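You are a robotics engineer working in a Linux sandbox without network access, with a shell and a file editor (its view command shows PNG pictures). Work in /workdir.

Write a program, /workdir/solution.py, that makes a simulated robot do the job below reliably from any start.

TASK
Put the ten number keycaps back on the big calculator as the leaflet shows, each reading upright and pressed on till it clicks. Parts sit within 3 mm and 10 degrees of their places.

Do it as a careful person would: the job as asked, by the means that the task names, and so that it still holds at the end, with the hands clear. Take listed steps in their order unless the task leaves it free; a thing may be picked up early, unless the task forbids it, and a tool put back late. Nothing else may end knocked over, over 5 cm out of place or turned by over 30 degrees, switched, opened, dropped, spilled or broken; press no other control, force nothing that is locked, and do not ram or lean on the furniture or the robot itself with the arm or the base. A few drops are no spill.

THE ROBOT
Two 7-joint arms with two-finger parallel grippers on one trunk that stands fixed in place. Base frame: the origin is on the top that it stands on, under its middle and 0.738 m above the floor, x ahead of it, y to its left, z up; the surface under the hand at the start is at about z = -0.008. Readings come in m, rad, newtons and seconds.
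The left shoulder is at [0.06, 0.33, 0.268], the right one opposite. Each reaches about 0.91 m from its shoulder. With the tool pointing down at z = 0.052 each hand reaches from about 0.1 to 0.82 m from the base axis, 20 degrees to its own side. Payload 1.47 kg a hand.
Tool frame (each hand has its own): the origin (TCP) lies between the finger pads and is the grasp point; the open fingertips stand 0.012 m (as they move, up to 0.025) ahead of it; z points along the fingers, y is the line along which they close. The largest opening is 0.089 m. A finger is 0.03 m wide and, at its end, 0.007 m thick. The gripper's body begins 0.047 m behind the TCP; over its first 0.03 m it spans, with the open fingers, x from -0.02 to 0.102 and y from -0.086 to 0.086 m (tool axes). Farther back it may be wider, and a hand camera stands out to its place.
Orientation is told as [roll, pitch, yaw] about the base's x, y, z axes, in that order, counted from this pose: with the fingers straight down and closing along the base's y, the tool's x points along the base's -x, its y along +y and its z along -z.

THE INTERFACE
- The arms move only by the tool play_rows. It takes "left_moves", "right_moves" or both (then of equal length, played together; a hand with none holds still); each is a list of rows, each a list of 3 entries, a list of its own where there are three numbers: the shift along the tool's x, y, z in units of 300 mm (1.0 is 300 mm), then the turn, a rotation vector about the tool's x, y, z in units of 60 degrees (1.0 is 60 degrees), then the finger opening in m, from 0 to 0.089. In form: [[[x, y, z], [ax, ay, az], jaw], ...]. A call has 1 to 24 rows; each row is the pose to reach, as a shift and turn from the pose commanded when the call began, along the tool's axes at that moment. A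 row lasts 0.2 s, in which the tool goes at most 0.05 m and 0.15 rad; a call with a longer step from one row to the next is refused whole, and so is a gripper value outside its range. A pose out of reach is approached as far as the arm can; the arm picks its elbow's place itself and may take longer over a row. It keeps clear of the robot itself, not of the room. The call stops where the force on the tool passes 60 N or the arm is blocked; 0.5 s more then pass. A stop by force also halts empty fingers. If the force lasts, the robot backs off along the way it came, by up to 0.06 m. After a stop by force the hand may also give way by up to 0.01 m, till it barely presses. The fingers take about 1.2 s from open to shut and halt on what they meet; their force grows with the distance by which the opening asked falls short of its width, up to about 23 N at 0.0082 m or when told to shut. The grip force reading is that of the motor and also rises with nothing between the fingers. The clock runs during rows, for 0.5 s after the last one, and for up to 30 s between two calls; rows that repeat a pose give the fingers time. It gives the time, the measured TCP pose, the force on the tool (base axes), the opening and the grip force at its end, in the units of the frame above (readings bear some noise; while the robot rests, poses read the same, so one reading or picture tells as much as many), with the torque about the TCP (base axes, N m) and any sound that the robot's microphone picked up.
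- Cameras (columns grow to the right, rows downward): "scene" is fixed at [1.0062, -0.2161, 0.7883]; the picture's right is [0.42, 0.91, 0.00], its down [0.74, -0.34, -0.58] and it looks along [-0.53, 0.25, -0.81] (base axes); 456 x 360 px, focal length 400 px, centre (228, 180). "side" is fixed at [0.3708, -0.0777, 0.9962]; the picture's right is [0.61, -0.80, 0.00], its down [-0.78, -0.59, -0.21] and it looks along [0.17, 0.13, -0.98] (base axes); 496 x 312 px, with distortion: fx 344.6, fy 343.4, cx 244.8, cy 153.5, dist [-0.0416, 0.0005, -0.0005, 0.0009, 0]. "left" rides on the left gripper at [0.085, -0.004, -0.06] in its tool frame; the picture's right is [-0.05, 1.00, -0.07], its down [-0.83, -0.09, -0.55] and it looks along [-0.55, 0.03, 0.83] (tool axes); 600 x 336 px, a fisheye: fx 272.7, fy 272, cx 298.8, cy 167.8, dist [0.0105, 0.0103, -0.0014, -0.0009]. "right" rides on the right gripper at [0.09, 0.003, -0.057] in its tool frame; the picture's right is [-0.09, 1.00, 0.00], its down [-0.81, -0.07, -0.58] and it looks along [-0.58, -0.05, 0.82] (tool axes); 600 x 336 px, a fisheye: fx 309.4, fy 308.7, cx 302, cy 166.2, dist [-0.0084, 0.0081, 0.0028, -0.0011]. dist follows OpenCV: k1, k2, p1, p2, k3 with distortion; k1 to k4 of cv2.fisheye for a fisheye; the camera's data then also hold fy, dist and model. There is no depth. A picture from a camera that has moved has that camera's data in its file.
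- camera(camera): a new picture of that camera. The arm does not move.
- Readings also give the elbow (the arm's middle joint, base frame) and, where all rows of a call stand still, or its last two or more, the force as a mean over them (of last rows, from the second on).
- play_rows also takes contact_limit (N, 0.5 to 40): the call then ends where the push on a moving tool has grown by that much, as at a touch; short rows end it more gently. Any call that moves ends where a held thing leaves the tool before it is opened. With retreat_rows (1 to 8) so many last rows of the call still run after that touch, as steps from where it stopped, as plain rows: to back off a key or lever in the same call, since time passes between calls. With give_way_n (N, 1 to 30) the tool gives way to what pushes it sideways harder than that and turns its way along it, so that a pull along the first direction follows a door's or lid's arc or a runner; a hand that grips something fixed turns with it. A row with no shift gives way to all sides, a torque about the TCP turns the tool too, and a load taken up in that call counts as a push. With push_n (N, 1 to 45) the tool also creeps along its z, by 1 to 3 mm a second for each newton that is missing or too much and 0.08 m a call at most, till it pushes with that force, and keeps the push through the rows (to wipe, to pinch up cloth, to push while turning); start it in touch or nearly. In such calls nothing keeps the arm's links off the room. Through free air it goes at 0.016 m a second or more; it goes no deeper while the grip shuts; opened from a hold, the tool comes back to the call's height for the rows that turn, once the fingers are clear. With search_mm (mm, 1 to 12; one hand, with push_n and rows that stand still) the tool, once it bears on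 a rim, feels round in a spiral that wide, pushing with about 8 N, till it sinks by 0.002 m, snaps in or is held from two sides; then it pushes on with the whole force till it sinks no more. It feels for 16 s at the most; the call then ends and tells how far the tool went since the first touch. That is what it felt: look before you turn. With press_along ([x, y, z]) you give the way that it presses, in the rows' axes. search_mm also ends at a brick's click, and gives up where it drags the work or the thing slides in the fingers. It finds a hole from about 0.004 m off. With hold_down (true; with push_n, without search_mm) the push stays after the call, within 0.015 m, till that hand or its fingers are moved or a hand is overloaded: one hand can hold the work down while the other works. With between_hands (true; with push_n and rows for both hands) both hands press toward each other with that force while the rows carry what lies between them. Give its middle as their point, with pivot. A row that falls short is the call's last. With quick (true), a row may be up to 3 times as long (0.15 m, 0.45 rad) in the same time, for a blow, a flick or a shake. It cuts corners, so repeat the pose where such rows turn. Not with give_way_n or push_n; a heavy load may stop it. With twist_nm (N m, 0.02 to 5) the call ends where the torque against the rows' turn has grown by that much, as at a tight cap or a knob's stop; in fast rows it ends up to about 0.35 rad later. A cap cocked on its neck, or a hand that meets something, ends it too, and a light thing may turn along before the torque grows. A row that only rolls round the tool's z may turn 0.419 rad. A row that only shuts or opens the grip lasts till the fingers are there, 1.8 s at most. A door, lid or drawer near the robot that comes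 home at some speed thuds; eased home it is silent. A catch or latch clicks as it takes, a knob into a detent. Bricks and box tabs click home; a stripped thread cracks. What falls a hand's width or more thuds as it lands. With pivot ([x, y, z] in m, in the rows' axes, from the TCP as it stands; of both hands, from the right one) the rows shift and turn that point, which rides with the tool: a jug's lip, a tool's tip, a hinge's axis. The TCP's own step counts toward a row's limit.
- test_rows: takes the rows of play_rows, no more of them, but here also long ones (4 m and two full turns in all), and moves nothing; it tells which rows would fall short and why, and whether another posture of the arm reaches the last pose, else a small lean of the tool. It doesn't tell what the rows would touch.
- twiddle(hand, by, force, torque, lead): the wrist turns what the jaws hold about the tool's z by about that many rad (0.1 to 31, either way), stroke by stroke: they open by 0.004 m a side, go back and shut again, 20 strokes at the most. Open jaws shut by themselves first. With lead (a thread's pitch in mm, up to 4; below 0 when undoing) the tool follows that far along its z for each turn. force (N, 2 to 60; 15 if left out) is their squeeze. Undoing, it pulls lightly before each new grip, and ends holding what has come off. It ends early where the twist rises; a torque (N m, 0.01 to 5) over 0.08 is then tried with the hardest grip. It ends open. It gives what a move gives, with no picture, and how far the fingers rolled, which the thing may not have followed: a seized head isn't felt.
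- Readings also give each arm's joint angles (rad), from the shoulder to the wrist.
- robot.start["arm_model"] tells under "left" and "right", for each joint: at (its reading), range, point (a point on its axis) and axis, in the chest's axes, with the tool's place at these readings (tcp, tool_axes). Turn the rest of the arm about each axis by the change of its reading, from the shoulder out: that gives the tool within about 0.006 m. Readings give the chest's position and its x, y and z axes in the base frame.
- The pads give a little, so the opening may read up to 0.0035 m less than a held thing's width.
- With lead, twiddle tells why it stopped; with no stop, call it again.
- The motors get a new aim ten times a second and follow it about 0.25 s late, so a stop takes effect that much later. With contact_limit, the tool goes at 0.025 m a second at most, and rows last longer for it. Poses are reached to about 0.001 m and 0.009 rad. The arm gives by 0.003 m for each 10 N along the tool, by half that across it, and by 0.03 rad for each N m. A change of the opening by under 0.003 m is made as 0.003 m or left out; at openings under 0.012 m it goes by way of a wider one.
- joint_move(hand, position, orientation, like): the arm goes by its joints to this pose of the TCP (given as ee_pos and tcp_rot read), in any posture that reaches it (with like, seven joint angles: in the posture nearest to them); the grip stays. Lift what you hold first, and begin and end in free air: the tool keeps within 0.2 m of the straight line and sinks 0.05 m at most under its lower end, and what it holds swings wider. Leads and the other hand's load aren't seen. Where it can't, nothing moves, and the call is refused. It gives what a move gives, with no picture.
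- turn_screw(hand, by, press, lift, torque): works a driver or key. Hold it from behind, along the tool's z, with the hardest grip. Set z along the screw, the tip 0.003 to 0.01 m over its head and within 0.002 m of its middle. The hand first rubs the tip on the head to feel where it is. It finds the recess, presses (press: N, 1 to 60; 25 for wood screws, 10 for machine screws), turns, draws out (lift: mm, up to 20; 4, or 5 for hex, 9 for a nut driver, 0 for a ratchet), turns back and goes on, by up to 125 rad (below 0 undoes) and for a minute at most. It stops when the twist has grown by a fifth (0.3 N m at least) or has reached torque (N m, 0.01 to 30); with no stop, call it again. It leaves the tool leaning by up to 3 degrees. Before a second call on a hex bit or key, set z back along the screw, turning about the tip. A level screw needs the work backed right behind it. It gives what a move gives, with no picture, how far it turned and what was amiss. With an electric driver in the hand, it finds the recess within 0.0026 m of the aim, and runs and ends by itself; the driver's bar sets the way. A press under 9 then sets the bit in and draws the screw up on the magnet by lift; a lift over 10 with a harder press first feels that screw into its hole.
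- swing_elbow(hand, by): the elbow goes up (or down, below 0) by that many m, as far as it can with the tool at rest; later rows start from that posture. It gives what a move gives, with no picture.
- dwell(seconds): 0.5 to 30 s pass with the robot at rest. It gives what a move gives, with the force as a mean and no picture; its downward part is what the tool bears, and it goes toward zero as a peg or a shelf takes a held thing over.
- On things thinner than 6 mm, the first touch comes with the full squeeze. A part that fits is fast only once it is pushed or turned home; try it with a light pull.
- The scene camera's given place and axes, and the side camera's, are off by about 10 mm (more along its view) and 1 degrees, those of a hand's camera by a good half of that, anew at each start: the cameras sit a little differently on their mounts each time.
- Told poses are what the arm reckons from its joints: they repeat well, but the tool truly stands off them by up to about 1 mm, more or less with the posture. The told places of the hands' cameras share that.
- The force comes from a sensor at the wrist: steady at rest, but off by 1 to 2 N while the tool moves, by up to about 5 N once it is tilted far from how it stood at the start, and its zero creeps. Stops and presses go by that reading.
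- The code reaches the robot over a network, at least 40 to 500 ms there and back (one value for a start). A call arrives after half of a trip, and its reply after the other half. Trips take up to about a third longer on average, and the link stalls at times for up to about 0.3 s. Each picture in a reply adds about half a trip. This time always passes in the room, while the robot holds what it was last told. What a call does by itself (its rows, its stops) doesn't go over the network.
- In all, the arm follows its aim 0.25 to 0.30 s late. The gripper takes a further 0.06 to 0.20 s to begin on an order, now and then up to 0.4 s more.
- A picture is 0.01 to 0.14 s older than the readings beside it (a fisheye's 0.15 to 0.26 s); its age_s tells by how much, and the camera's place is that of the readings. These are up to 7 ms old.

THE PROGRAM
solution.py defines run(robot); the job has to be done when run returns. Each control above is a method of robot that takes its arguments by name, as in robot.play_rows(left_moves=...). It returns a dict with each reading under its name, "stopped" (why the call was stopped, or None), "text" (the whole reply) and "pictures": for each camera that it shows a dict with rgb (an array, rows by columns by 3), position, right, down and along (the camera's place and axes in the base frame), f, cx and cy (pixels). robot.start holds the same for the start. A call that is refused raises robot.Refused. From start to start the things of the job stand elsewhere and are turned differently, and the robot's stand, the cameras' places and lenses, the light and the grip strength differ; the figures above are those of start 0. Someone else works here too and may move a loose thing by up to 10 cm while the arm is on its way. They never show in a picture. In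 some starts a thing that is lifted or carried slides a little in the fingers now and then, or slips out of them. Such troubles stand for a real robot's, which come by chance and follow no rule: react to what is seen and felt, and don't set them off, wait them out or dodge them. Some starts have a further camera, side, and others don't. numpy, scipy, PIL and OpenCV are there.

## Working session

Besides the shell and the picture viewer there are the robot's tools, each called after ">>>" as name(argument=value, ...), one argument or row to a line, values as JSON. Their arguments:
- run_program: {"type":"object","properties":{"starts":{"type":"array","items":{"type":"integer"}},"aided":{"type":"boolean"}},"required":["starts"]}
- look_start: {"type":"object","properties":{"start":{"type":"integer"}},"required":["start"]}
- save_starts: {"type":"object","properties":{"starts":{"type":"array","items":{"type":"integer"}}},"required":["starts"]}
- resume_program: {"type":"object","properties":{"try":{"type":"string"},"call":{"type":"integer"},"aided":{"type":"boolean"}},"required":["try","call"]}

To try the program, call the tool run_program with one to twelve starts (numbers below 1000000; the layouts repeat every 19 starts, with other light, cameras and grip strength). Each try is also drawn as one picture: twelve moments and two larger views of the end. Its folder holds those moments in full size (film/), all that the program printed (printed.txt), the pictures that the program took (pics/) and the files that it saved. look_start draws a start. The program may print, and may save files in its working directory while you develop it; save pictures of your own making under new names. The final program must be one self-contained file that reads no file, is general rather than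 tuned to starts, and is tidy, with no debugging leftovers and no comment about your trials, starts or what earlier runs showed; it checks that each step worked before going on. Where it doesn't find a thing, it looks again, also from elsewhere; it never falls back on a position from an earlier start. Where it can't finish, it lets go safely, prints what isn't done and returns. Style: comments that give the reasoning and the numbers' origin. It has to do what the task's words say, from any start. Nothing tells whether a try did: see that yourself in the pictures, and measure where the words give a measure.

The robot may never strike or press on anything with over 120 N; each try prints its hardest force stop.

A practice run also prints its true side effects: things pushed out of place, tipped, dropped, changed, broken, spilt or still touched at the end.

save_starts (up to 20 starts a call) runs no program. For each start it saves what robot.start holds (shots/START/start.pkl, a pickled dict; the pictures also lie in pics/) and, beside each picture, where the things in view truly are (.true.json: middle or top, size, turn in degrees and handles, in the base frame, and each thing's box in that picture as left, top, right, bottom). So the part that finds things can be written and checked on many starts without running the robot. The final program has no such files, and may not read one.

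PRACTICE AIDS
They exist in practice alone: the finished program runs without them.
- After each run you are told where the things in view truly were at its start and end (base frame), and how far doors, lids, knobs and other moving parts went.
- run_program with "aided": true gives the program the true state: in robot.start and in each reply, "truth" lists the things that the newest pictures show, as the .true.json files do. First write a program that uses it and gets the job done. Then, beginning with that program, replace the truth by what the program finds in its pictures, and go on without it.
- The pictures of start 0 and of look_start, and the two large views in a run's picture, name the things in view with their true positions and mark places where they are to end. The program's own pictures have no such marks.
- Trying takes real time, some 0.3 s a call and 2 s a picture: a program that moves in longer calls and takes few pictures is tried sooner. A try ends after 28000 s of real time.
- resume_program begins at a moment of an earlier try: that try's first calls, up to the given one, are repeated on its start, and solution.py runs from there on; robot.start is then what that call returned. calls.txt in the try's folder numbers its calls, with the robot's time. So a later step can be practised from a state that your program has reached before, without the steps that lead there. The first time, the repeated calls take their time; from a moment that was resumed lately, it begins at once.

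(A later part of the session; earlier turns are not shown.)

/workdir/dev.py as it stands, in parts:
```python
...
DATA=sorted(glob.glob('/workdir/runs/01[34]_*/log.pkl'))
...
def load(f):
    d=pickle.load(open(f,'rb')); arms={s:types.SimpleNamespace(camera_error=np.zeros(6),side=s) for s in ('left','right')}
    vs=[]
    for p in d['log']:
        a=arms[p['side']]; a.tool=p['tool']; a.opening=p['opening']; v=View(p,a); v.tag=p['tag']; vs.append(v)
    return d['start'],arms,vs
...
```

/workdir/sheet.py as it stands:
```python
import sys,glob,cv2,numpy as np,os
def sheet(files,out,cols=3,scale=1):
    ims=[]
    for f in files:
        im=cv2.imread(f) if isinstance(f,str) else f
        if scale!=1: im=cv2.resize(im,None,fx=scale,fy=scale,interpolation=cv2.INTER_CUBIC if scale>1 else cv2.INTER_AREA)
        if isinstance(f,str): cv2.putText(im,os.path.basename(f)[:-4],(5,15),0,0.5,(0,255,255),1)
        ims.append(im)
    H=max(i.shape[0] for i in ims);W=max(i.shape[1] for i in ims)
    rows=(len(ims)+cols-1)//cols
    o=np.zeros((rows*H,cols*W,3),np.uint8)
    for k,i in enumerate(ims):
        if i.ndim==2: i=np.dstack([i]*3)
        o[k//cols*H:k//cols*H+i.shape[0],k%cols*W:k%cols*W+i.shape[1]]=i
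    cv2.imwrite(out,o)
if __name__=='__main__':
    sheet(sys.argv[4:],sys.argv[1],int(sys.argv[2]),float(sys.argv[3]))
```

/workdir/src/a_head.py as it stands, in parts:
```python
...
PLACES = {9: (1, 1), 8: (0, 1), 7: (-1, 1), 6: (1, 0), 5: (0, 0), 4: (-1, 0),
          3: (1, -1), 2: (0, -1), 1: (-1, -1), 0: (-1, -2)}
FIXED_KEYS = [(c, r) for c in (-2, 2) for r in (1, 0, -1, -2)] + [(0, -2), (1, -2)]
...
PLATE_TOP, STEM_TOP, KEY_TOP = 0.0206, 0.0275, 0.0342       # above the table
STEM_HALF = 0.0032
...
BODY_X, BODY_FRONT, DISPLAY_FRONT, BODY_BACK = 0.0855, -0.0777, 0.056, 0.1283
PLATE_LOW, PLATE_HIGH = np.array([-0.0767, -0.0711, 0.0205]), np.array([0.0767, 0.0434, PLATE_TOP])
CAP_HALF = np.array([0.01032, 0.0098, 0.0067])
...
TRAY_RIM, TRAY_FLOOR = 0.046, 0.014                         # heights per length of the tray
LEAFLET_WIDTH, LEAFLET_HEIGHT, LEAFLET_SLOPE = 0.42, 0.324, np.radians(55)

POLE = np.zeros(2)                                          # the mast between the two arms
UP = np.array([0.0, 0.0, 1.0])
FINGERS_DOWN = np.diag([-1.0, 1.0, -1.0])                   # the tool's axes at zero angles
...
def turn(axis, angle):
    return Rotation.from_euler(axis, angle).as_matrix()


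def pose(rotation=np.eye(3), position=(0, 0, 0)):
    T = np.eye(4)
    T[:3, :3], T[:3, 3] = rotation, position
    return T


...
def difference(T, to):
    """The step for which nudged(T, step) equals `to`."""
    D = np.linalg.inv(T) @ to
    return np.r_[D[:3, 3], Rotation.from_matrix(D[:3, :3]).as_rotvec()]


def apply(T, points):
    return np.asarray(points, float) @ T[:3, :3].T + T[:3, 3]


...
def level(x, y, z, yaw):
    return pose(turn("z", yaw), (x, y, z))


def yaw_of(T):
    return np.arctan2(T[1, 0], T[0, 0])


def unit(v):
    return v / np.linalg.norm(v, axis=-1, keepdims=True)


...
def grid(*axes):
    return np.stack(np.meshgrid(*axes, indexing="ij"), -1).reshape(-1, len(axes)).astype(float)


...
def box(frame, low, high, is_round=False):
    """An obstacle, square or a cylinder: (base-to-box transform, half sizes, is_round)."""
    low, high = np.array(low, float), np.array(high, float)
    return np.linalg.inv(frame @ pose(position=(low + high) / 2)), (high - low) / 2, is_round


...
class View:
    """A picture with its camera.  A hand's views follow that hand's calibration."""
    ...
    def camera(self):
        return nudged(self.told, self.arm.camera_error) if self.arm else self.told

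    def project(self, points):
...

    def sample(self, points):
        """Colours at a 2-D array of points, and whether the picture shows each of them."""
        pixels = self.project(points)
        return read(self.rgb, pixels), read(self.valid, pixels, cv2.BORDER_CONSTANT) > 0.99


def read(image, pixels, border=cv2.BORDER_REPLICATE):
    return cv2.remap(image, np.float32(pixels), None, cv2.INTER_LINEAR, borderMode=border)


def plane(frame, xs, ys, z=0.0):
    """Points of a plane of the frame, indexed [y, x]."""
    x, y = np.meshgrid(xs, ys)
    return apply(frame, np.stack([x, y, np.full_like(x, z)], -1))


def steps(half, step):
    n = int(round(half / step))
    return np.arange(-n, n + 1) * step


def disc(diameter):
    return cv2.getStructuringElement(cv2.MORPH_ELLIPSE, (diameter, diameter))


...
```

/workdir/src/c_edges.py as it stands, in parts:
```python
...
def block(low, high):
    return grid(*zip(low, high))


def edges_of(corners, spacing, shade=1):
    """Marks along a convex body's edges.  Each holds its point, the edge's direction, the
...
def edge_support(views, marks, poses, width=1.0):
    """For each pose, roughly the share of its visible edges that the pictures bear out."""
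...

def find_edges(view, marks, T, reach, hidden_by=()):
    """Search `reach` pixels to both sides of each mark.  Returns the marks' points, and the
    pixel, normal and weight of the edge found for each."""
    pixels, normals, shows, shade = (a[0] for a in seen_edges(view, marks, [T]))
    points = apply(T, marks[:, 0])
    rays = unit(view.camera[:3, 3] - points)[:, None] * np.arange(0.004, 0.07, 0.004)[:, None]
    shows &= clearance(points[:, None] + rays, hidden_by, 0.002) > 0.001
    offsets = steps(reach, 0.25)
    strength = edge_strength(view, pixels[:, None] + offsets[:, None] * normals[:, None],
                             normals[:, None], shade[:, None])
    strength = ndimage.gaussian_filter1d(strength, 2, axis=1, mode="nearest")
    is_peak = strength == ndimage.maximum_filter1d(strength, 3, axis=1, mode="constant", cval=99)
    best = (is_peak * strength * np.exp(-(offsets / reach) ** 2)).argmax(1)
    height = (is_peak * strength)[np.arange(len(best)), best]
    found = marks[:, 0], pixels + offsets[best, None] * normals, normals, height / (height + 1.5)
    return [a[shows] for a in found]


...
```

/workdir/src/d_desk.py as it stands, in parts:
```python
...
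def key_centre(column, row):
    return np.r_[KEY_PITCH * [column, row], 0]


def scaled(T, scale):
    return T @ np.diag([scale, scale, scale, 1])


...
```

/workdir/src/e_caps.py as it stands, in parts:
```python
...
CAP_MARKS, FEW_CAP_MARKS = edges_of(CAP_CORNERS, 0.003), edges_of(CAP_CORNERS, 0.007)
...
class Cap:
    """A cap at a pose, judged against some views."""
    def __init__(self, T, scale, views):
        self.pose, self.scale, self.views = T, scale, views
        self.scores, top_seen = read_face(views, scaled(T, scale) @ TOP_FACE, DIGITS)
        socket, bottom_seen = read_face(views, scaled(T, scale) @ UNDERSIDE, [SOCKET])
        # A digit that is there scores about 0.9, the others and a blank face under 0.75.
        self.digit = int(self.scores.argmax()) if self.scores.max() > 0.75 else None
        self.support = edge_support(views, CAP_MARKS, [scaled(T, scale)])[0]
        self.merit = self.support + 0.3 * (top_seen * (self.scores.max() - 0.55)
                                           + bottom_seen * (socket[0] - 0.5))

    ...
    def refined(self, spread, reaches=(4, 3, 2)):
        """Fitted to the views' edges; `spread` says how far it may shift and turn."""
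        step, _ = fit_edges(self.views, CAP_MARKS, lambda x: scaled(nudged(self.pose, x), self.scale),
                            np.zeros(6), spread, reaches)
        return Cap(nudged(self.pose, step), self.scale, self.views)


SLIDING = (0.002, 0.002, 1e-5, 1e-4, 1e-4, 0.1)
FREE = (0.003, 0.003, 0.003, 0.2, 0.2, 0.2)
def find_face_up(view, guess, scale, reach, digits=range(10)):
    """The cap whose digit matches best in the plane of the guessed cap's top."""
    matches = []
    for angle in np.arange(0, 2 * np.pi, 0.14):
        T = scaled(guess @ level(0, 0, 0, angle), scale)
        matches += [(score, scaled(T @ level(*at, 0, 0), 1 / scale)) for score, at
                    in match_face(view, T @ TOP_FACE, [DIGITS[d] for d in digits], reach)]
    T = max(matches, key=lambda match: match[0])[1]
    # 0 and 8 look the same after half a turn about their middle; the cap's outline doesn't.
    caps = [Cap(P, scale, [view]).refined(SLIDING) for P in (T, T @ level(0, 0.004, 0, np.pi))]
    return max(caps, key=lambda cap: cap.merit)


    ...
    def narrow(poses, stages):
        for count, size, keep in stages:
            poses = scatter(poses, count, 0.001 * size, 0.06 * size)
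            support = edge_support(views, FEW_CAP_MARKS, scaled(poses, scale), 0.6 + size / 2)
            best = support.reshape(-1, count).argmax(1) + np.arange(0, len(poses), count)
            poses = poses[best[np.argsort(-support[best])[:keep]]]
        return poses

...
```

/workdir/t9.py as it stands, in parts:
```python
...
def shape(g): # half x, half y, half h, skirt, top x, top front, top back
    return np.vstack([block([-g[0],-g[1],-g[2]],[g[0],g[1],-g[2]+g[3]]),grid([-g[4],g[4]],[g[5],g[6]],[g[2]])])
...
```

View /workdir/v/a.png

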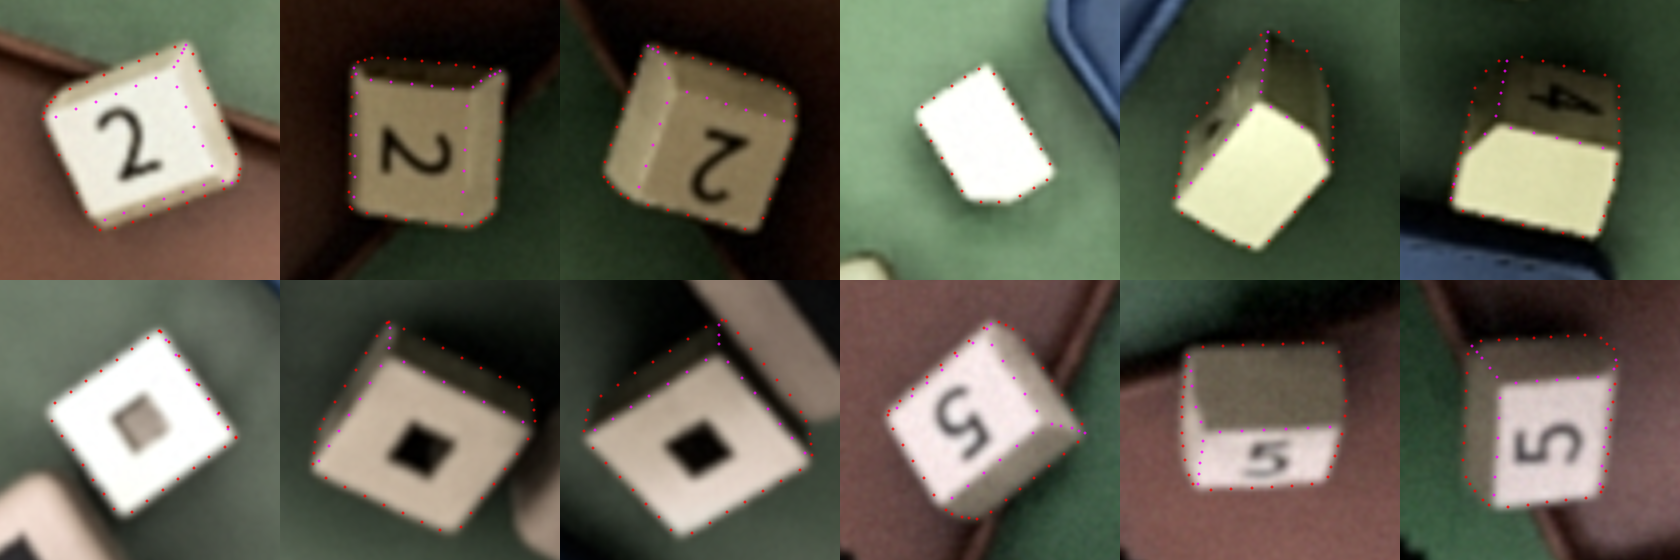

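```bash
cd /workdir && python3 - <<'E'
s=open('src/e_caps.py').read()
a=s.index('    # 0 and 8 look the same')
s=s[:a]+'''    # 0 and 8 look the same after half a turn about their middle, 2 mm behind the cap's.
    caps = [Cap(P, scale, [view]).refined(SLIDING) for P in (T, T @ level(0, 0.004, 0, np.pi))]
    return max(caps, key=lambda cap: cap.scores.max() + 0.4 * cap.support)


def find_any_pose(views, centre, scale):
    """The pose of a cap that lies anyhow near a point."""
    turns = Rotation.from_quat(RANDOM.normal(size=(1500, 4))).as_matrix()
    spread = np.array([0.001] * 3 + [0.06] * 3)
    poses = narrow(views, FEW_CAP_MARKS, [scaled(pose(R, centre), scale) for R in turns], spread,
                   [(12, 4, 300), (25, 3, 100), (40, 2, 40), (50, 1.3, 12), (80, 0.8, 4)])
    # The cap is nearly a cube, so any of its faces may have been taken for the top.
    cube = [pose(R) for R in Rotation.create_group("O").as_matrix()]
    poses = narrow(views, FEW_CAP_MARKS, (poses[:, None] @ cube).reshape(-1, 4, 4), spread,
                   [(40, 1.5, 50), (40, 1, 30), (50, 0.6, 20)])
    caps = [Cap(T, scale, views).refined(FREE) for T in scaled(poses, 1 / scale)]
    return max(caps, key=lambda cap: cap.merit)


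'''
s=s.replace("self.support + 0.3 * (top_seen","self.support + 0.5 * (top_seen")
open('src/e_caps.py','w').write(s)
s=open('src/c_edges.py').read()
s=s.replace('def find_edges(','''def narrow(views, marks, poses, spread, stages):
    """Random search for the best supported poses.  In each stage (tries, size, keep), every
    pose takes the best of so many steps of size * spread, and the best ones go on."""
    for tries, size, keep in stages:
        step = RANDOM.normal(0, size * spread, (len(poses) * tries, 6))
        step[::tries] = 0
        moves = np.tile(np.eye(4), (len(step), 1, 1))
        moves[:, :3, 3], moves[:, :3, :3] = step[:, :3], Rotation.from_rotvec(step[:, 3:]).as_matrix()
        poses = np.repeat(poses, tries, 0) @ moves
        support = edge_support(views, marks, poses, 0.6 + size / 2)
        best = support.reshape(-1, tries).argmax(1) + np.arange(0, len(poses), tries)
        poses = poses[best[np.argsort(-support[best])[:keep]]]
    return poses


def find_edges(''')
open('src/c_edges.py','w').write(s)
s=open('src/a_head.py').read()
s=s.replace('UP = np.array','RANDOM = np.random.default_rng(0)\nUP = np.array')
open('src/a_head.py','w').write(s)
E
git init -q 2>/dev/null; mv src/d_desk.py src/d_keypad.py
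cat > src/f_desk.py <<'E'
# ---------------------------------------------------------------- the desk

BOARD = pose(turn("x", LEAFLET_SLOPE))      # from the middle of the leaflet's foot
BOARD_CORNERS = apply(BOARD, block([-LEAFLET_WIDTH / 2, 0, -0.0005],
                                   [LEAFLET_WIDTH / 2, LEAFLET_HEIGHT, 0]))


def find_leaflet(views, keypad):
    """The pose of the leaflet's stand somewhere behind the calculator, or None."""
    marks = edges_of(BOARD_CORNERS, 0.04)
    poses = [keypad @ level(x, y, 0, yaw) for x, y, yaw
             in grid(steps(0.3, 0.02), np.arange(0.08, 0.35, 0.02), steps(0.6, 0.12))]
    poses = narrow(views, marks, poses, np.array([0.002, 0.002, 0, 0, 0, 0.01]),
                   [(1, 10, 500), (15, 5, 50), (40, 3, 10), (60, 1.5, 1)])
    support = [edge_support([view], marks, poses, 2.5)[0] for view in views]
    return poses[0] if max(support) > 0.4 else None


class Desk:
    """What is known of the things on the table."""

    def __init__(self, arms):
        self.feet = [level(*arm.shoulder[:2], 0, 0) for arm in arms]
        self.table, self.scale = -0.005, 1.0        # until they are measured
        self.keypad = self.leaflet = None
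        self.trays, self.caps, self.filled = [], [], []

    def seat(self, digit):
        """The pose of a cap that is clicked home."""
        centre = key_centre(*PLACES[digit]) + UP * (KEY_TOP - CAP_HALF[2])
        return self.keypad @ pose(position=self.scale * centre)

    def keypad_box(self, low, high, key=(0, 0)):
        low, high = (self.scale * (key_centre(*key) + corner) for corner in (low, high))
        return box(self.keypad, low, high)

    def key_boxes(self, keys=None):
        keys = FIXED_KEYS + [PLACES[digit] for digit in self.filled] if keys is None else keys
        x, y, _ = CAP_HALF
        return [self.keypad_box([-x, -y, PLATE_TOP], [x, y, KEY_TOP], key) for key in keys]

    def display_boxes(self):
        """The display rises to 57 mm at the back; three steps cover it."""
        return [self.keypad_box([-BODY_X, DISPLAY_FRONT + y, 0], [BODY_X, BODY_BACK, z])
                for y, z in ((0, 0.036), (0.022, 0.047), (0.044, 0.058))]

    def robot_boxes(self):
        """The arms' columns on their flanges and plates, and the mast's foot and bracket."""
        mast = level(*POLE, 0, 0)
        boxes = [box(mast, [-0.055, -0.055, -0.01], [0.055, 0.055, 0.08], is_round=True),
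                 box(mast, [-0.09, -0.035, 0.075], [0.09, 0.035, 0.13])]
        for foot in self.feet:
            boxes += [box(foot, [-0.05, -0.05, 0], [0.05, 0.05, 0.15], is_round=True),
                      box(foot, [-0.066, -0.066, 0], [0.066, 0.066, 0.015], is_round=True),
                      box(foot, [-0.074, -0.074, -0.02], [0.074, 0.074, 0.001])]
        return boxes

    def leaflet_boxes(self):
        x, board = LEAFLET_WIDTH / 2 + 0.005, self.leaflet @ BOARD
        return [box(board, [-x, -0.004, -0.015], [x, LEAFLET_HEIGHT + 0.005, 0.004]),
                box(self.leaflet, [-x, 0.05, 0], [x, 0.2, 0.06]),
                box(self.leaflet, [-x, 0.11, 0], [x, 0.2, 0.15])]

    def obstacles(self, without=None):
        if self.leaflet is None:
            # Nothing on the desk is taller than the leaflet.
            return [box(pose(), [-2, -2, -1], [2, 2, 0.275])]
        boxes = [box(pose(), [-2, -2, -1], [2, 2, self.table]),
                 self.keypad_box([-BODY_X, BODY_FRONT, 0], [BODY_X, BODY_BACK, PLATE_TOP])]
        boxes += self.robot_boxes() + self.leaflet_boxes() + self.display_boxes() + self.key_boxes()
        boxes += [self.keypad_box([-STEM_HALF, -STEM_HALF, 0], [STEM_HALF, STEM_HALF, STEM_TOP], key)
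                  for key in PLACES.values()]
        for T, (x, y), floor, rim in self.trays:
            boxes += [box(T, [-x, -y, -0.01], [x, y, floor])]
            for s in (1, -1):
                boxes += [box(T @ level(s * (x - RIM_HALF), 0, 0, 0), [-RIM_HALF, -y, 0], [RIM_HALF, y, rim]),
                          box(T @ level(0, s * (y - RIM_HALF), 0, 0), [-x, -RIM_HALF, 0], [x, RIM_HALF, rim])]
        half = CAP_HALF * self.scale
        return boxes + [box(cap.pose, -half, half) for cap in self.caps if cap is not without]

    def floor_at(self, point):
        """Height of what a cap at this point would lie on."""
        x, y, _ = apply(np.linalg.inv(self.keypad), point) / self.scale
        if abs(x) < BODY_X and BODY_FRONT < y < BODY_BACK:
            return self.table + self.scale * np.interp(y, [DISPLAY_FRONT, BODY_BACK], [0.024, 0.057])
        for T, half, floor, _ in self.trays:
            if (np.abs(apply(np.linalg.inv(T), point)[:2]) < half).all():
                return self.table + floor
        return self.table

    def update_trays(self, views):
        """Trays are the large patches whose colour is not the table's."""
        step, rim = 0.002, 0.012
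        xs = steps(0.7, step)
        points = plane(self.keypad, xs, xs, rim)
        votes = np.zeros(points.shape[:2])
        for view in views:
            hidden = view.hidden_by(self.robot_boxes() + self.leaflet_boxes() + self.display_boxes()
                                    + [self.keypad_box([-0.088, -0.08, 0], [0.088, 0.13, KEY_TOP])])
            pixels = view.project(points)
            shows = read(view.valid * ~hidden, pixels, cv2.BORDER_CONSTANT) > 0.99
            # Steep views count most: in them a rim hides none of the table.
            weight = shows * unit(view.camera[:3, 3] - points)[..., 2] ** 8
            logs = np.log(read(view.rgb, pixels) + 10)
            hue = logs[..., ::2] - logs[..., 1:2]
            green = hue[(weight > 0.1) & (hue.max(-1) < -0.1)]
            if len(green):
                votes += weight * np.sign((hue - np.median(green, 0)).max(-1) - 0.28)
        mask = cv2.morphologyEx(np.uint8(votes > 0.003), cv2.MORPH_CLOSE, disc(3))
        mask = cv2.morphologyEx(np.uint8(ndimage.binary_fill_holes(mask)), cv2.MORPH_OPEN, disc(21))
        for outline in cv2.findContours(mask, cv2.RETR_EXTERNAL, cv2.CHAIN_APPROX_NONE)[0]:
            middle, size, angle = cv2.minAreaRect(outline)
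            half = np.array(size) * step / 2
            if 0.09 < half.min() and half.max() < 0.16 and cv2.contourArea(outline) > 0.8 * np.prod(size):
                T = self.keypad @ level(*(xs[0] + np.array(middle) * step), 0, np.radians(angle))
                self.trays = [tray for tray in self.trays
                              if np.linalg.norm((tray[0] - T)[:2, 3]) > 0.18]
                self.trays.append((T, half, TRAY_FLOOR * 2 * half.max(), TRAY_RIM * 2 * half.max()))

    def pale_spots(self, view):
        """Cap-sized pale spots that nothing known accounts for: (paleness, point) for each."""
        step = 0.0015
        reach = min(0.5, 1.3 * (view.camera[2, 3] - self.table))
        xs = steps(reach, step)
        points = plane(level(*view.camera[:2, 3], self.table + 0.013, 0), xs, xs)
        white_keys = [(0, -2), (1, -2)] + [PLACES[digit] for digit in self.filled]
        half = CAP_HALF * self.scale
        hidden = view.hidden_by(self.robot_boxes() + self.leaflet_boxes() + self.display_boxes()
                                + self.key_boxes(white_keys)
                                + [box(cap.pose, -half, half) for cap in self.caps])
        case = view.hidden_by([self.keypad_box([-BODY_X, BODY_FRONT, 0], [BODY_X, 0.06, PLATE_TOP])])
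        hidden |= case & ~view.hidden_by([self.keypad_box(PLATE_LOW, PLATE_HIGH)])
        pixels = view.project(points)
        shows = read(view.valid * ~hidden, pixels, cv2.BORDER_CONSTANT) > 0.99
        pale = read(view.rgb, pixels).min(2)
        # Closing wipes out the digits, opening the stems and other thin things.
        body = cv2.morphologyEx(cv2.morphologyEx(pale * shows, cv2.MORPH_CLOSE, disc(7)),
                                cv2.MORPH_OPEN, disc(7))
        ground = cv2.medianBlur(np.uint8(np.where(shows, pale, np.median(pale[shows]))), 41)
        paleness = (body - ground) / (ground + 60.0)
        depth = cv2.GaussianBlur(np.float32(paleness), (0, 0), 4)
        spots = []
        for y, x in np.argwhere((depth == cv2.dilate(depth, disc(15))) & (depth > 0.25)):
            ray = view.camera[:3, 3] - points[y, x]
            lift = self.floor_at(points[y, x]) + 0.011 - points[y, x, 2]
            spots.append(((body[y, x] - ground[y, x]) * unit(ray)[2], points[y, x] + ray * lift / ray[2]))
        return spots


E
python3 - <<'E'
s=open('/workdir/src/a_head.py').read()
s=s.replace('''    def sample(self, points):''','''    def hidden_by(self, boxes):
        """Mask of the pixels that the boxes cover.  A fisheye bends long edges, so each box
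        is drawn in short pieces."""
        mask = np.zeros(self.rgb.shape[:2], bool)
        for inverse, half, _ in boxes:
            pieces = np.ceil(half / 0.03)
            piece = block(-half / pieces, half / pieces)
            for index in grid(*map(np.arange, pieces)):
                corners = apply(np.linalg.inv(inverse), piece + half * ((2 * index + 1) / pieces - 1))
                if ((corners - self.told[:3, 3]) @ self.told[:3, 2]).min() > 0.01:
                    mask |= self.outline(corners)
        return mask

    def sample(self, points):''')
s=s.replace('LEAFLET_WIDTH, LEAF','RIM_HALF = 0.0025\nLEAFLET_WIDTH, LEAF',1)
open('/workdir/src/a_head.py','w').write(s)
E
cat > t11.py <<'E'
from dev import *
cal=pickle.load(open('cal.pkl','rb')); ims=[]
for f in DATA:
    st,arms,vs=load(f); t0=time.time()
    for k,a in arms.items(): a.shoulder=np.array([.06,.33 if k=='left' else -.33,.268])
    D=Desk(arms.values()); D.keypad,D.scale=cal[f,'left'][1:]; D.table=D.keypad[2,3]
    S=[v for v in vs if v.tag=='survey']
    allt=st['truth']+[t for v in vs for t in v.lens['truth']]
    l=[t for t in allt if 'leaflet' in t['name']][0]; LT=level(*l['centre'][:2],D.table,np.radians(l['yaw']))@pose(position=(0,-.097,0))
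    L=find_leaflet([View(p) for p in st['pictures'].values()]+S[:1],D.keypad)
    print(f[14:-8],'leaflet0',None if L is None else (difference(LT,L)*1000).round()[[0,1,5]],round(time.time()-t0,1),end=' ')
    for side,a in arms.items(): a.camera_error=cal[f,side][0]
    L=find_leaflet(S,D.keypad); print('leaflet',None if L is None else (difference(LT,L)*1000).round()[[0,1,5]])
    D.leaflet=LT if L is None else L; t0=time.time()
    D.update_trays(S)
    for T,half,fl,rim in D.trays:
        t=min([t for t in allt if 'tray' in t['name']],key=lambda t:np.linalg.norm(t['centre'][:2]-T[:2,3]))
        print('   ',t['name'],((T[:2,3]-t['centre'][:2])*1000).round(1),(np.sort(half*2)[::-1]*1000-np.array(t['size'][:2])*1000).round(1),round((np.degrees(yaw_of(T))-t['yaw']+45)%90-45,1),round(time.time()-t0,1))
    C=np.array([t['centre'] for t in st['truth'] if 'number' in t['name']]); t0=time.time()
    sp=[s for v in S for s in D.pale_spots(v)]; best=np.zeros(10); err=np.zeros(10);false=[]
    for w,p in sp:
        d=np.linalg.norm(C[:,:2]-p[:2],axis=1)
        if d.min()<.012:
            if w>best[d.argmin()]: best[d.argmin()]=w; err[d.argmin()]=d.min()*1000
        else: false.append((int(w),)+tuple(apply(np.linalg.inv(D.keypad),p)[:2].round(2).tolist()))
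    print('    caps',best.round(),err.max().round(1),len(false),sorted(false)[::-1][:6],round(time.time()-t0,1))
E
python3 t10.py a | grep -E "None|,-?1[0-9][0-9]" & python3 t11.py; wait
```

```text
013_start26 2 24 2 0.92/0.71 sup0.39 e1.7,12 | 2 0.93/0.71 sup0.12 e4.3,-2 | 7 0.78/0.63 sup0.49 e1.1,-173 0.4
013_start34 4 90 None 0.51/0.49 sup0.10 e10.0,-154 | None 0.58/0.58 sup0.05 e20.2,-82 | None 0.60/0.57 sup0.03 e14.4,71 0.4
014_start15 4 180 4 0.79/0.56 sup0.16 e3.5,124 | 4 0.80/0.54 sup0.10 e3.0,38 | 4 0.79/0.60 sup0.08 e1.1,-51 0.4
014_start8 5 26 5 0.89/0.77 sup0.40 e2.7,-6 | None 0.55/0.49 sup0.02 e17.8,105 | 5 0.80/0.73 sup0.33 e2.0,5 0.4
013_start26 leaflet0 [  4.  -6. -20.] 2.2 leaflet [  3.   0. -18.]
    blue keycap tray [-0.4 -1.1] [4.1 0.3] 0.3 0.5
    brown keycap tray [-0.8  0.7] [ 2.8 -0.7] 0.1 0.5
    brown keycap tray [-471.1 -285.8] [22. 30.] -2.6 0.5
    caps [141. 147. 147. 131. 138. 142. 107. 146. 128. 130.] 3.4 21 [(117, -0.06, -0.03), (111, -0.06, 0.0), (101, -0.06, 0.03), (101, -0.06, 0.0), (99, 0.06, 0.0), (97, -0.06, -0.06)] 0.3
013_start34 leaflet0 [  6. -35.  16.] 2.0 leaflet [ 5.  3. -0.]
    brown keycap tray [1.4 1.2] [ 0.8 -2.4] -0.1 0.4
    blue keycap tray [ 0.9 -0.2] [ 1.  -0.3] -0.2 0.4
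    caps [144. 132. 152. 146. 152. 162. 144. 165. 156. 143.] 5.5 19 [(104, -0.06, -0.03), (103, -0.06, -0.03), (102, -0.06, 0.0), (101, 0.06, 0.0), (100, 0.05, 0.0), (99, -0.06, 0.03)] 0.3
014_start12 leaflet0 [ 6.  4. 12.] 1.9 leaflet [ 4.  2. -2.]
    blue keycap tray [-0.8 -2. ] [ 2.6 -1.7] 0.1 0.4
    brown keycap tray [-0.2 -0.4] [2.4 1.3] 0.5 0.4
    caps [131. 124. 146. 128. 131. 132. 126. 133. 128. 126.] 4.9 26 [(117, -0.05, 0.0), (108, 0.05, 0.0), (103, -0.05, 0.0), (99, 0.05, -0.02), (92, 0.06, 0.0), (92, -0.06, 0.03)] 0.3
014_start15 leaflet0 [17.  5. -3.] 2.0 leaflet [12.  0.  6.]
    brown keycap tray [-0.9  1.7] [ 1.7 -2.1] -0.3 0.4
    blue keycap tray [ 0.4 -1.1] [ 1.7 -2.2] -0.5 0.4
    caps [145. 130. 169. 136. 148. 144. 139. 145. 147. 153.] 4.2 17 [(143, -0.06, 0.0), (141, -0.06, 0.0), (136, -0.06, 0.03), (135, -0.06, -0.03), (126, -0.06, 0.03), (121, 0.06, 0.0)] 0.3
014_start19 leaflet0 [-13.   3.   4.] 2.0 leaflet [234.   1.  -8.]
    blue keycap tray [ 0.8 -0.2] [2.4 0.1] -0.5 0.3
    brown keycap tray [-1.3 -0.5] [ 0.9 -0.7] 0.2 0.3
    caps [139. 140. 154. 138. 146. 142. 108. 149. 132. 118.] 1.7 57 [(114, -0.05, 0.0), (114, -0.05, -0.02), (111, 0.05, 0.0), (108, 0.05, 0.0), (107, -0.05, 0.21), (105, -0.05, 0.03)] 0.2
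014_start5 leaflet0 [ 7.  1. 24.] 2.0 leaflet [-1.  0.  2.]
    blue keycap tray [-0.4 -2. ] [1.4 1.4] -0.1 0.4
    brown keycap tray [-0.2  0.8] [ 1.5 -0.6] -0.1 0.4
    caps [176. 143. 162. 152. 146. 179. 133. 161. 160. 164.] 2.8 32 [(122, -0.05, 0.0), (111, -0.05, -0.03), (102, 0.71, -0.4), (101, -0.05, 0.0), (100, 0.05, 0.0), (96, 0.73, -0.43)] 0.3
014_start8 leaflet0 [ 2. -0.  6.] 2.0 leaflet [ 0.  4. -2.]
    brown keycap tray [1.9 1.8] [3.1 1.8] -0.4 0.4
    blue keycap tray [ 0.6 -1.6] [2.8 1.3] 0.1 0.4
    caps [154. 140. 155. 158. 128. 144. 123. 133. 117. 122.] 5.6 35 [(97, -0.06, 0.0), (91, -0.05, -0.03), (90, -0.06, 0.0), (84, -0.06, -0.03), (83, -0.06, 0.03), (79, 0.05, 0.0)] 0.3
014_start9 leaflet0 [ 1.  2. 11.] 1.9 leaflet [ 6.  2. -3.]
    brown keycap tray [ 3.5 -1.2] [2.5 7. ] -0.1 0.4
    blue keycap tray [-1.2 -0.6] [1.4 0.1] 0.5 0.4
    caps [131. 113. 132. 120. 126. 134. 130. 140. 133. 125.] 2.9 23 [(87, 0.05, 0.0), (83, -0.05, 0.0), (82, -0.05, 0.0), (76, -0.05, -0.03), (76, -0.05, -0.03), (72, 0.05, 0.0)] 0.3
```

```bash
cd /workdir && head -14 runs/011_start15/printed.txt | cut -c1-260; sed -n 15,60p runs/011_start15/printed.txt | cut -c1-120; python3 - <<'E'
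import pickle,numpy as np,cv2
from sheet import sheet
L=pickle.load(open('runs/005_start15/log.pkl','rb'))
print([p['tag'] for p in L])
sheet([np.ascontiguousarray(p['rgb'][...,::-1]) for p in L[:6]],'v/a.png',3)
E
```

```text
6 6 [(-1.6, -8.0), (-0.3, -8.3), (-0.1, -8.1), (1.0, -8.3), (2.4, -8.1)]
   NEW right hand out of reach, approached as far as the arm can : row 2 (row 2: the arm would meet the robot's body; short by 0.0 m and 0.105 rad)
   NEW right hand out of reach, approached as far as the arm can : row 1 (row 1: the arm would meet the robot's body; short by 0.002 m and 0.122 rad)
   NEW right hand out of reach, approached as far as the arm can : row 1 (row 1: the arm would meet the robot's body; short by 0.002 m and 0.052 rad)
   NEW right hand out of reach, approached as far as the arm can : row 1 (row 1: the arm would meet the robot's body; short by 0.013 m and 0.0 rad)
   NEW right hand out of reach, approached as far as the arm can : row 1 (row 1: the arm would meet the robot's body; short by 0.003 m and 0.122 rad)
   NEW right hand out of reach, approached as far as the arm can : row 1 (row 1: the arm would meet the robot's body; short by 0.002 m and 0.052 rad)
   NEW right hand out of reach, approached as far as the arm can : row 1 (row 1: the arm would meet the robot's body; short by 0.014 m and 0.0 rad)
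   NEW right hand out of reach, approached as far as the arm can : row 1 (row 1: the arm would meet the robot's body; short by 0.003 m and 0.122 rad)
   NEW right hand out of reach, approached as far as the arm can : row 1 (row 1: the arm would meet the robot's body; short by 0.002 m and 0.052 rad)
   NEW right hand out of reach, approached as far as the arm can : row 1 (row 1: the arm would meet the robot's body; short by 0.014 m and 0.0 rad)
   NEW right hand out of reach, approached as far as the arm can : row 1 (row 1: the arm would meet the robot's body; short by 0.003 m and 0.122 rad)
   NEW right hand out of reach, approached as far as the arm can : row 1 (row 1: the arm would meet the robot's body; short by 0.002 m and 0.052 rad)
   NEW right hand out of reach, approached as far as the arm can : row 1 (row 1: the arm would meet the robot's body; short by 0.014 m and 0.0 rad)
   NEW right hand out of reach, approached as far as the arm can : row 1 (row 1: the arm would meet the robot's body; sh
   NEW right hand out of reach, approached as far as the arm can : row 1 (row 1: the arm would meet the robot's body; sh
   NEW right hand out of reach, approached as far as the arm can : row 1 (row 1: the arm would meet the robot's body; sh
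   NEW right hand out of reach, approached as far as the arm can : row 1 (row 1: the arm would meet the robot's body; sh
6 -84 [(-0.1, 29.9), (-0.2, 30.8), (-0.2, 30.8), (-0.2, 30.8), (-0.2, 30.8)]
   NEW right hand out of reach, approached as far as the arm can : row 1 (row 1: the arm would meet the robot's body; sh
   NEW right hand out of reach, approached as far as the arm can : row 1 (row 1: the arm would meet the robot's body; sh
4 6 [(-2.2, -8.1), (-0.9, -8.3), (-0.7, -8.2), (0.9, -1.4), (2.5, -0.2)]
   NEW right hand out of reach, approached as far as the arm can : row 1 (row 1: the arm would meet the robot's body; sh
   NEW right hand out of reach, approached as far as the arm can : row 1 (row 1: the arm would meet the robot's body; sh
   NEW right hand out of reach, approached as far as the arm can : row 1 (row 1: the arm would meet the robot's body; sh
   NEW right hand out of reach, approached as far as the arm can : row 1 (row 1: the arm would meet the robot's body; sh
   NEW right hand out of reach, approached as far as the arm can : row 1 (row 1: the arm would meet the robot's body; sh
   NEW right hand out of reach, approached as far as the arm can : row 1 (row 1: the arm would meet the robot's body; sh
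   NEW right hand out of reach, approached as far as the arm can : row 1 (row 1: the arm would meet the robot's body; sh
   NEW right hand out of reach, approached as far as the arm can : row 1 (row 1: the arm would meet the robot's body; sh
   NEW right hand out of reach, approached as far as the arm can : row 1 (row 1: the arm would meet the robot's body; sh
   NEW right hand out of reach, approached as far as the arm can : row 1 (row 1: the arm would meet the robot's body; sh
   NEW right hand out of reach, approached as far as the arm can : row 1 (row 1: the arm would meet the robot's body; sh
   NEW right hand out of reach, approached as far as the arm can : row 1 (row 1: the arm would meet the robot's body; sh
   NEW right hand out of reach, approached as far as the arm can : row 1 (row 1: the arm would meet the robot's body; sh
   NEW right hand out of reach, approached as far as the arm can : row 1 (row 1: the arm would meet the robot's body; sh
   NEW right hand out of reach, approached as far as the arm can : row 1 (row 1: the arm would meet the robot's body; sh
   NEW right hand out of reach, approached as far as the arm can : row 1 (row 1: the arm would meet the robot's body; sh
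   NEW right hand out of reach, approached as far as the arm can : row 1 (row 1: the arm would meet the robot's body; sh
4 -84 [(0.1, 14.2), (0.1, 14.2), (0.1, 14.2), (0.1, 14.2), (0.1, 14.2)]
8 6 [(-1.5, -14.0), (-1.3, -14.1), (0.0, -14.0), (1.0, -13.8), (1.9, -13.9)]
   NEW right hand out of reach, approached as far as the arm can : row 2 (row 2: the arm would meet the robot's body; sh
   NEW right hand out of reach, approached as far as the arm can : row 1 (row 1: the arm would meet the robot's body; sh
   NEW right hand out of reach, approached as far as the arm can : row 1 (row 1: the arm would meet the robot's body; sh
   NEW right hand out of reach, approached as far as the arm can : row 1 (row 1: the arm would meet the robot's body; sh
   NEW right hand out of reach, approached as far as the arm can : row 2 (row 2: the arm would meet the robot's body; sh
   NEW right hand out of reach, approached as far as the arm can : row 1 (row 1: the arm would meet the robot's body; sh
   NEW right hand out of reach, approached as far as the arm can : row 2 (row 2: the arm would meet the robot's body; sh
   NEW right hand out of reach, approached as far as the arm can : row 1 (row 1: the arm would meet the robot's body; sh
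   NEW right hand out of reach, approached as far as the arm can : row 2 (row 2: the arm would meet the robot's body; sh
   NEW right hand out of reach, approached as far as the arm can : row 1 (row 1: the arm would meet the robot's body; sh
   NEW right hand out of reach, approached as far as the arm can : row 2 (row 2: the arm would meet the robot's body; sh
   NEW right hand out of reach, approached as far as the arm can : row 1 (row 1: the arm would meet the robot's body; sh
8 -84 [(0.4, 29.9), (0.3, 44.0), (-0.3, 58.5), (-0.5, 72.1), (-0.3, 85.2)]
   NEW right hand out of reach, approached as far as the arm can : row 1 (row 1: the arm would meet the robot's body; sh
   NEW right hand out of reach, approached as far as the arm can : row 1 (row 1: the arm would meet the robot's body; sh
   NEW right hand out of reach, approached as far as the arm can : row 2 (row 2: the arm would meet the robot's body; sh
   NEW right hand out of reach, approached as far as the arm can : row 1 (row 1: the arm would meet the robot's body; sh
   NEW right hand out of reach, approached as far as the arm can : row 1 (row 1: the arm would meet the robot's body; sh
   NEW right hand out of reach, approached as far as the arm can : row 2 (row 2: the arm would meet the robot's body; sh
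['pre', 'around', 'grip', 'lift', 'hover', 'hover', 'in', 'pushed', 'after', 'top']
```

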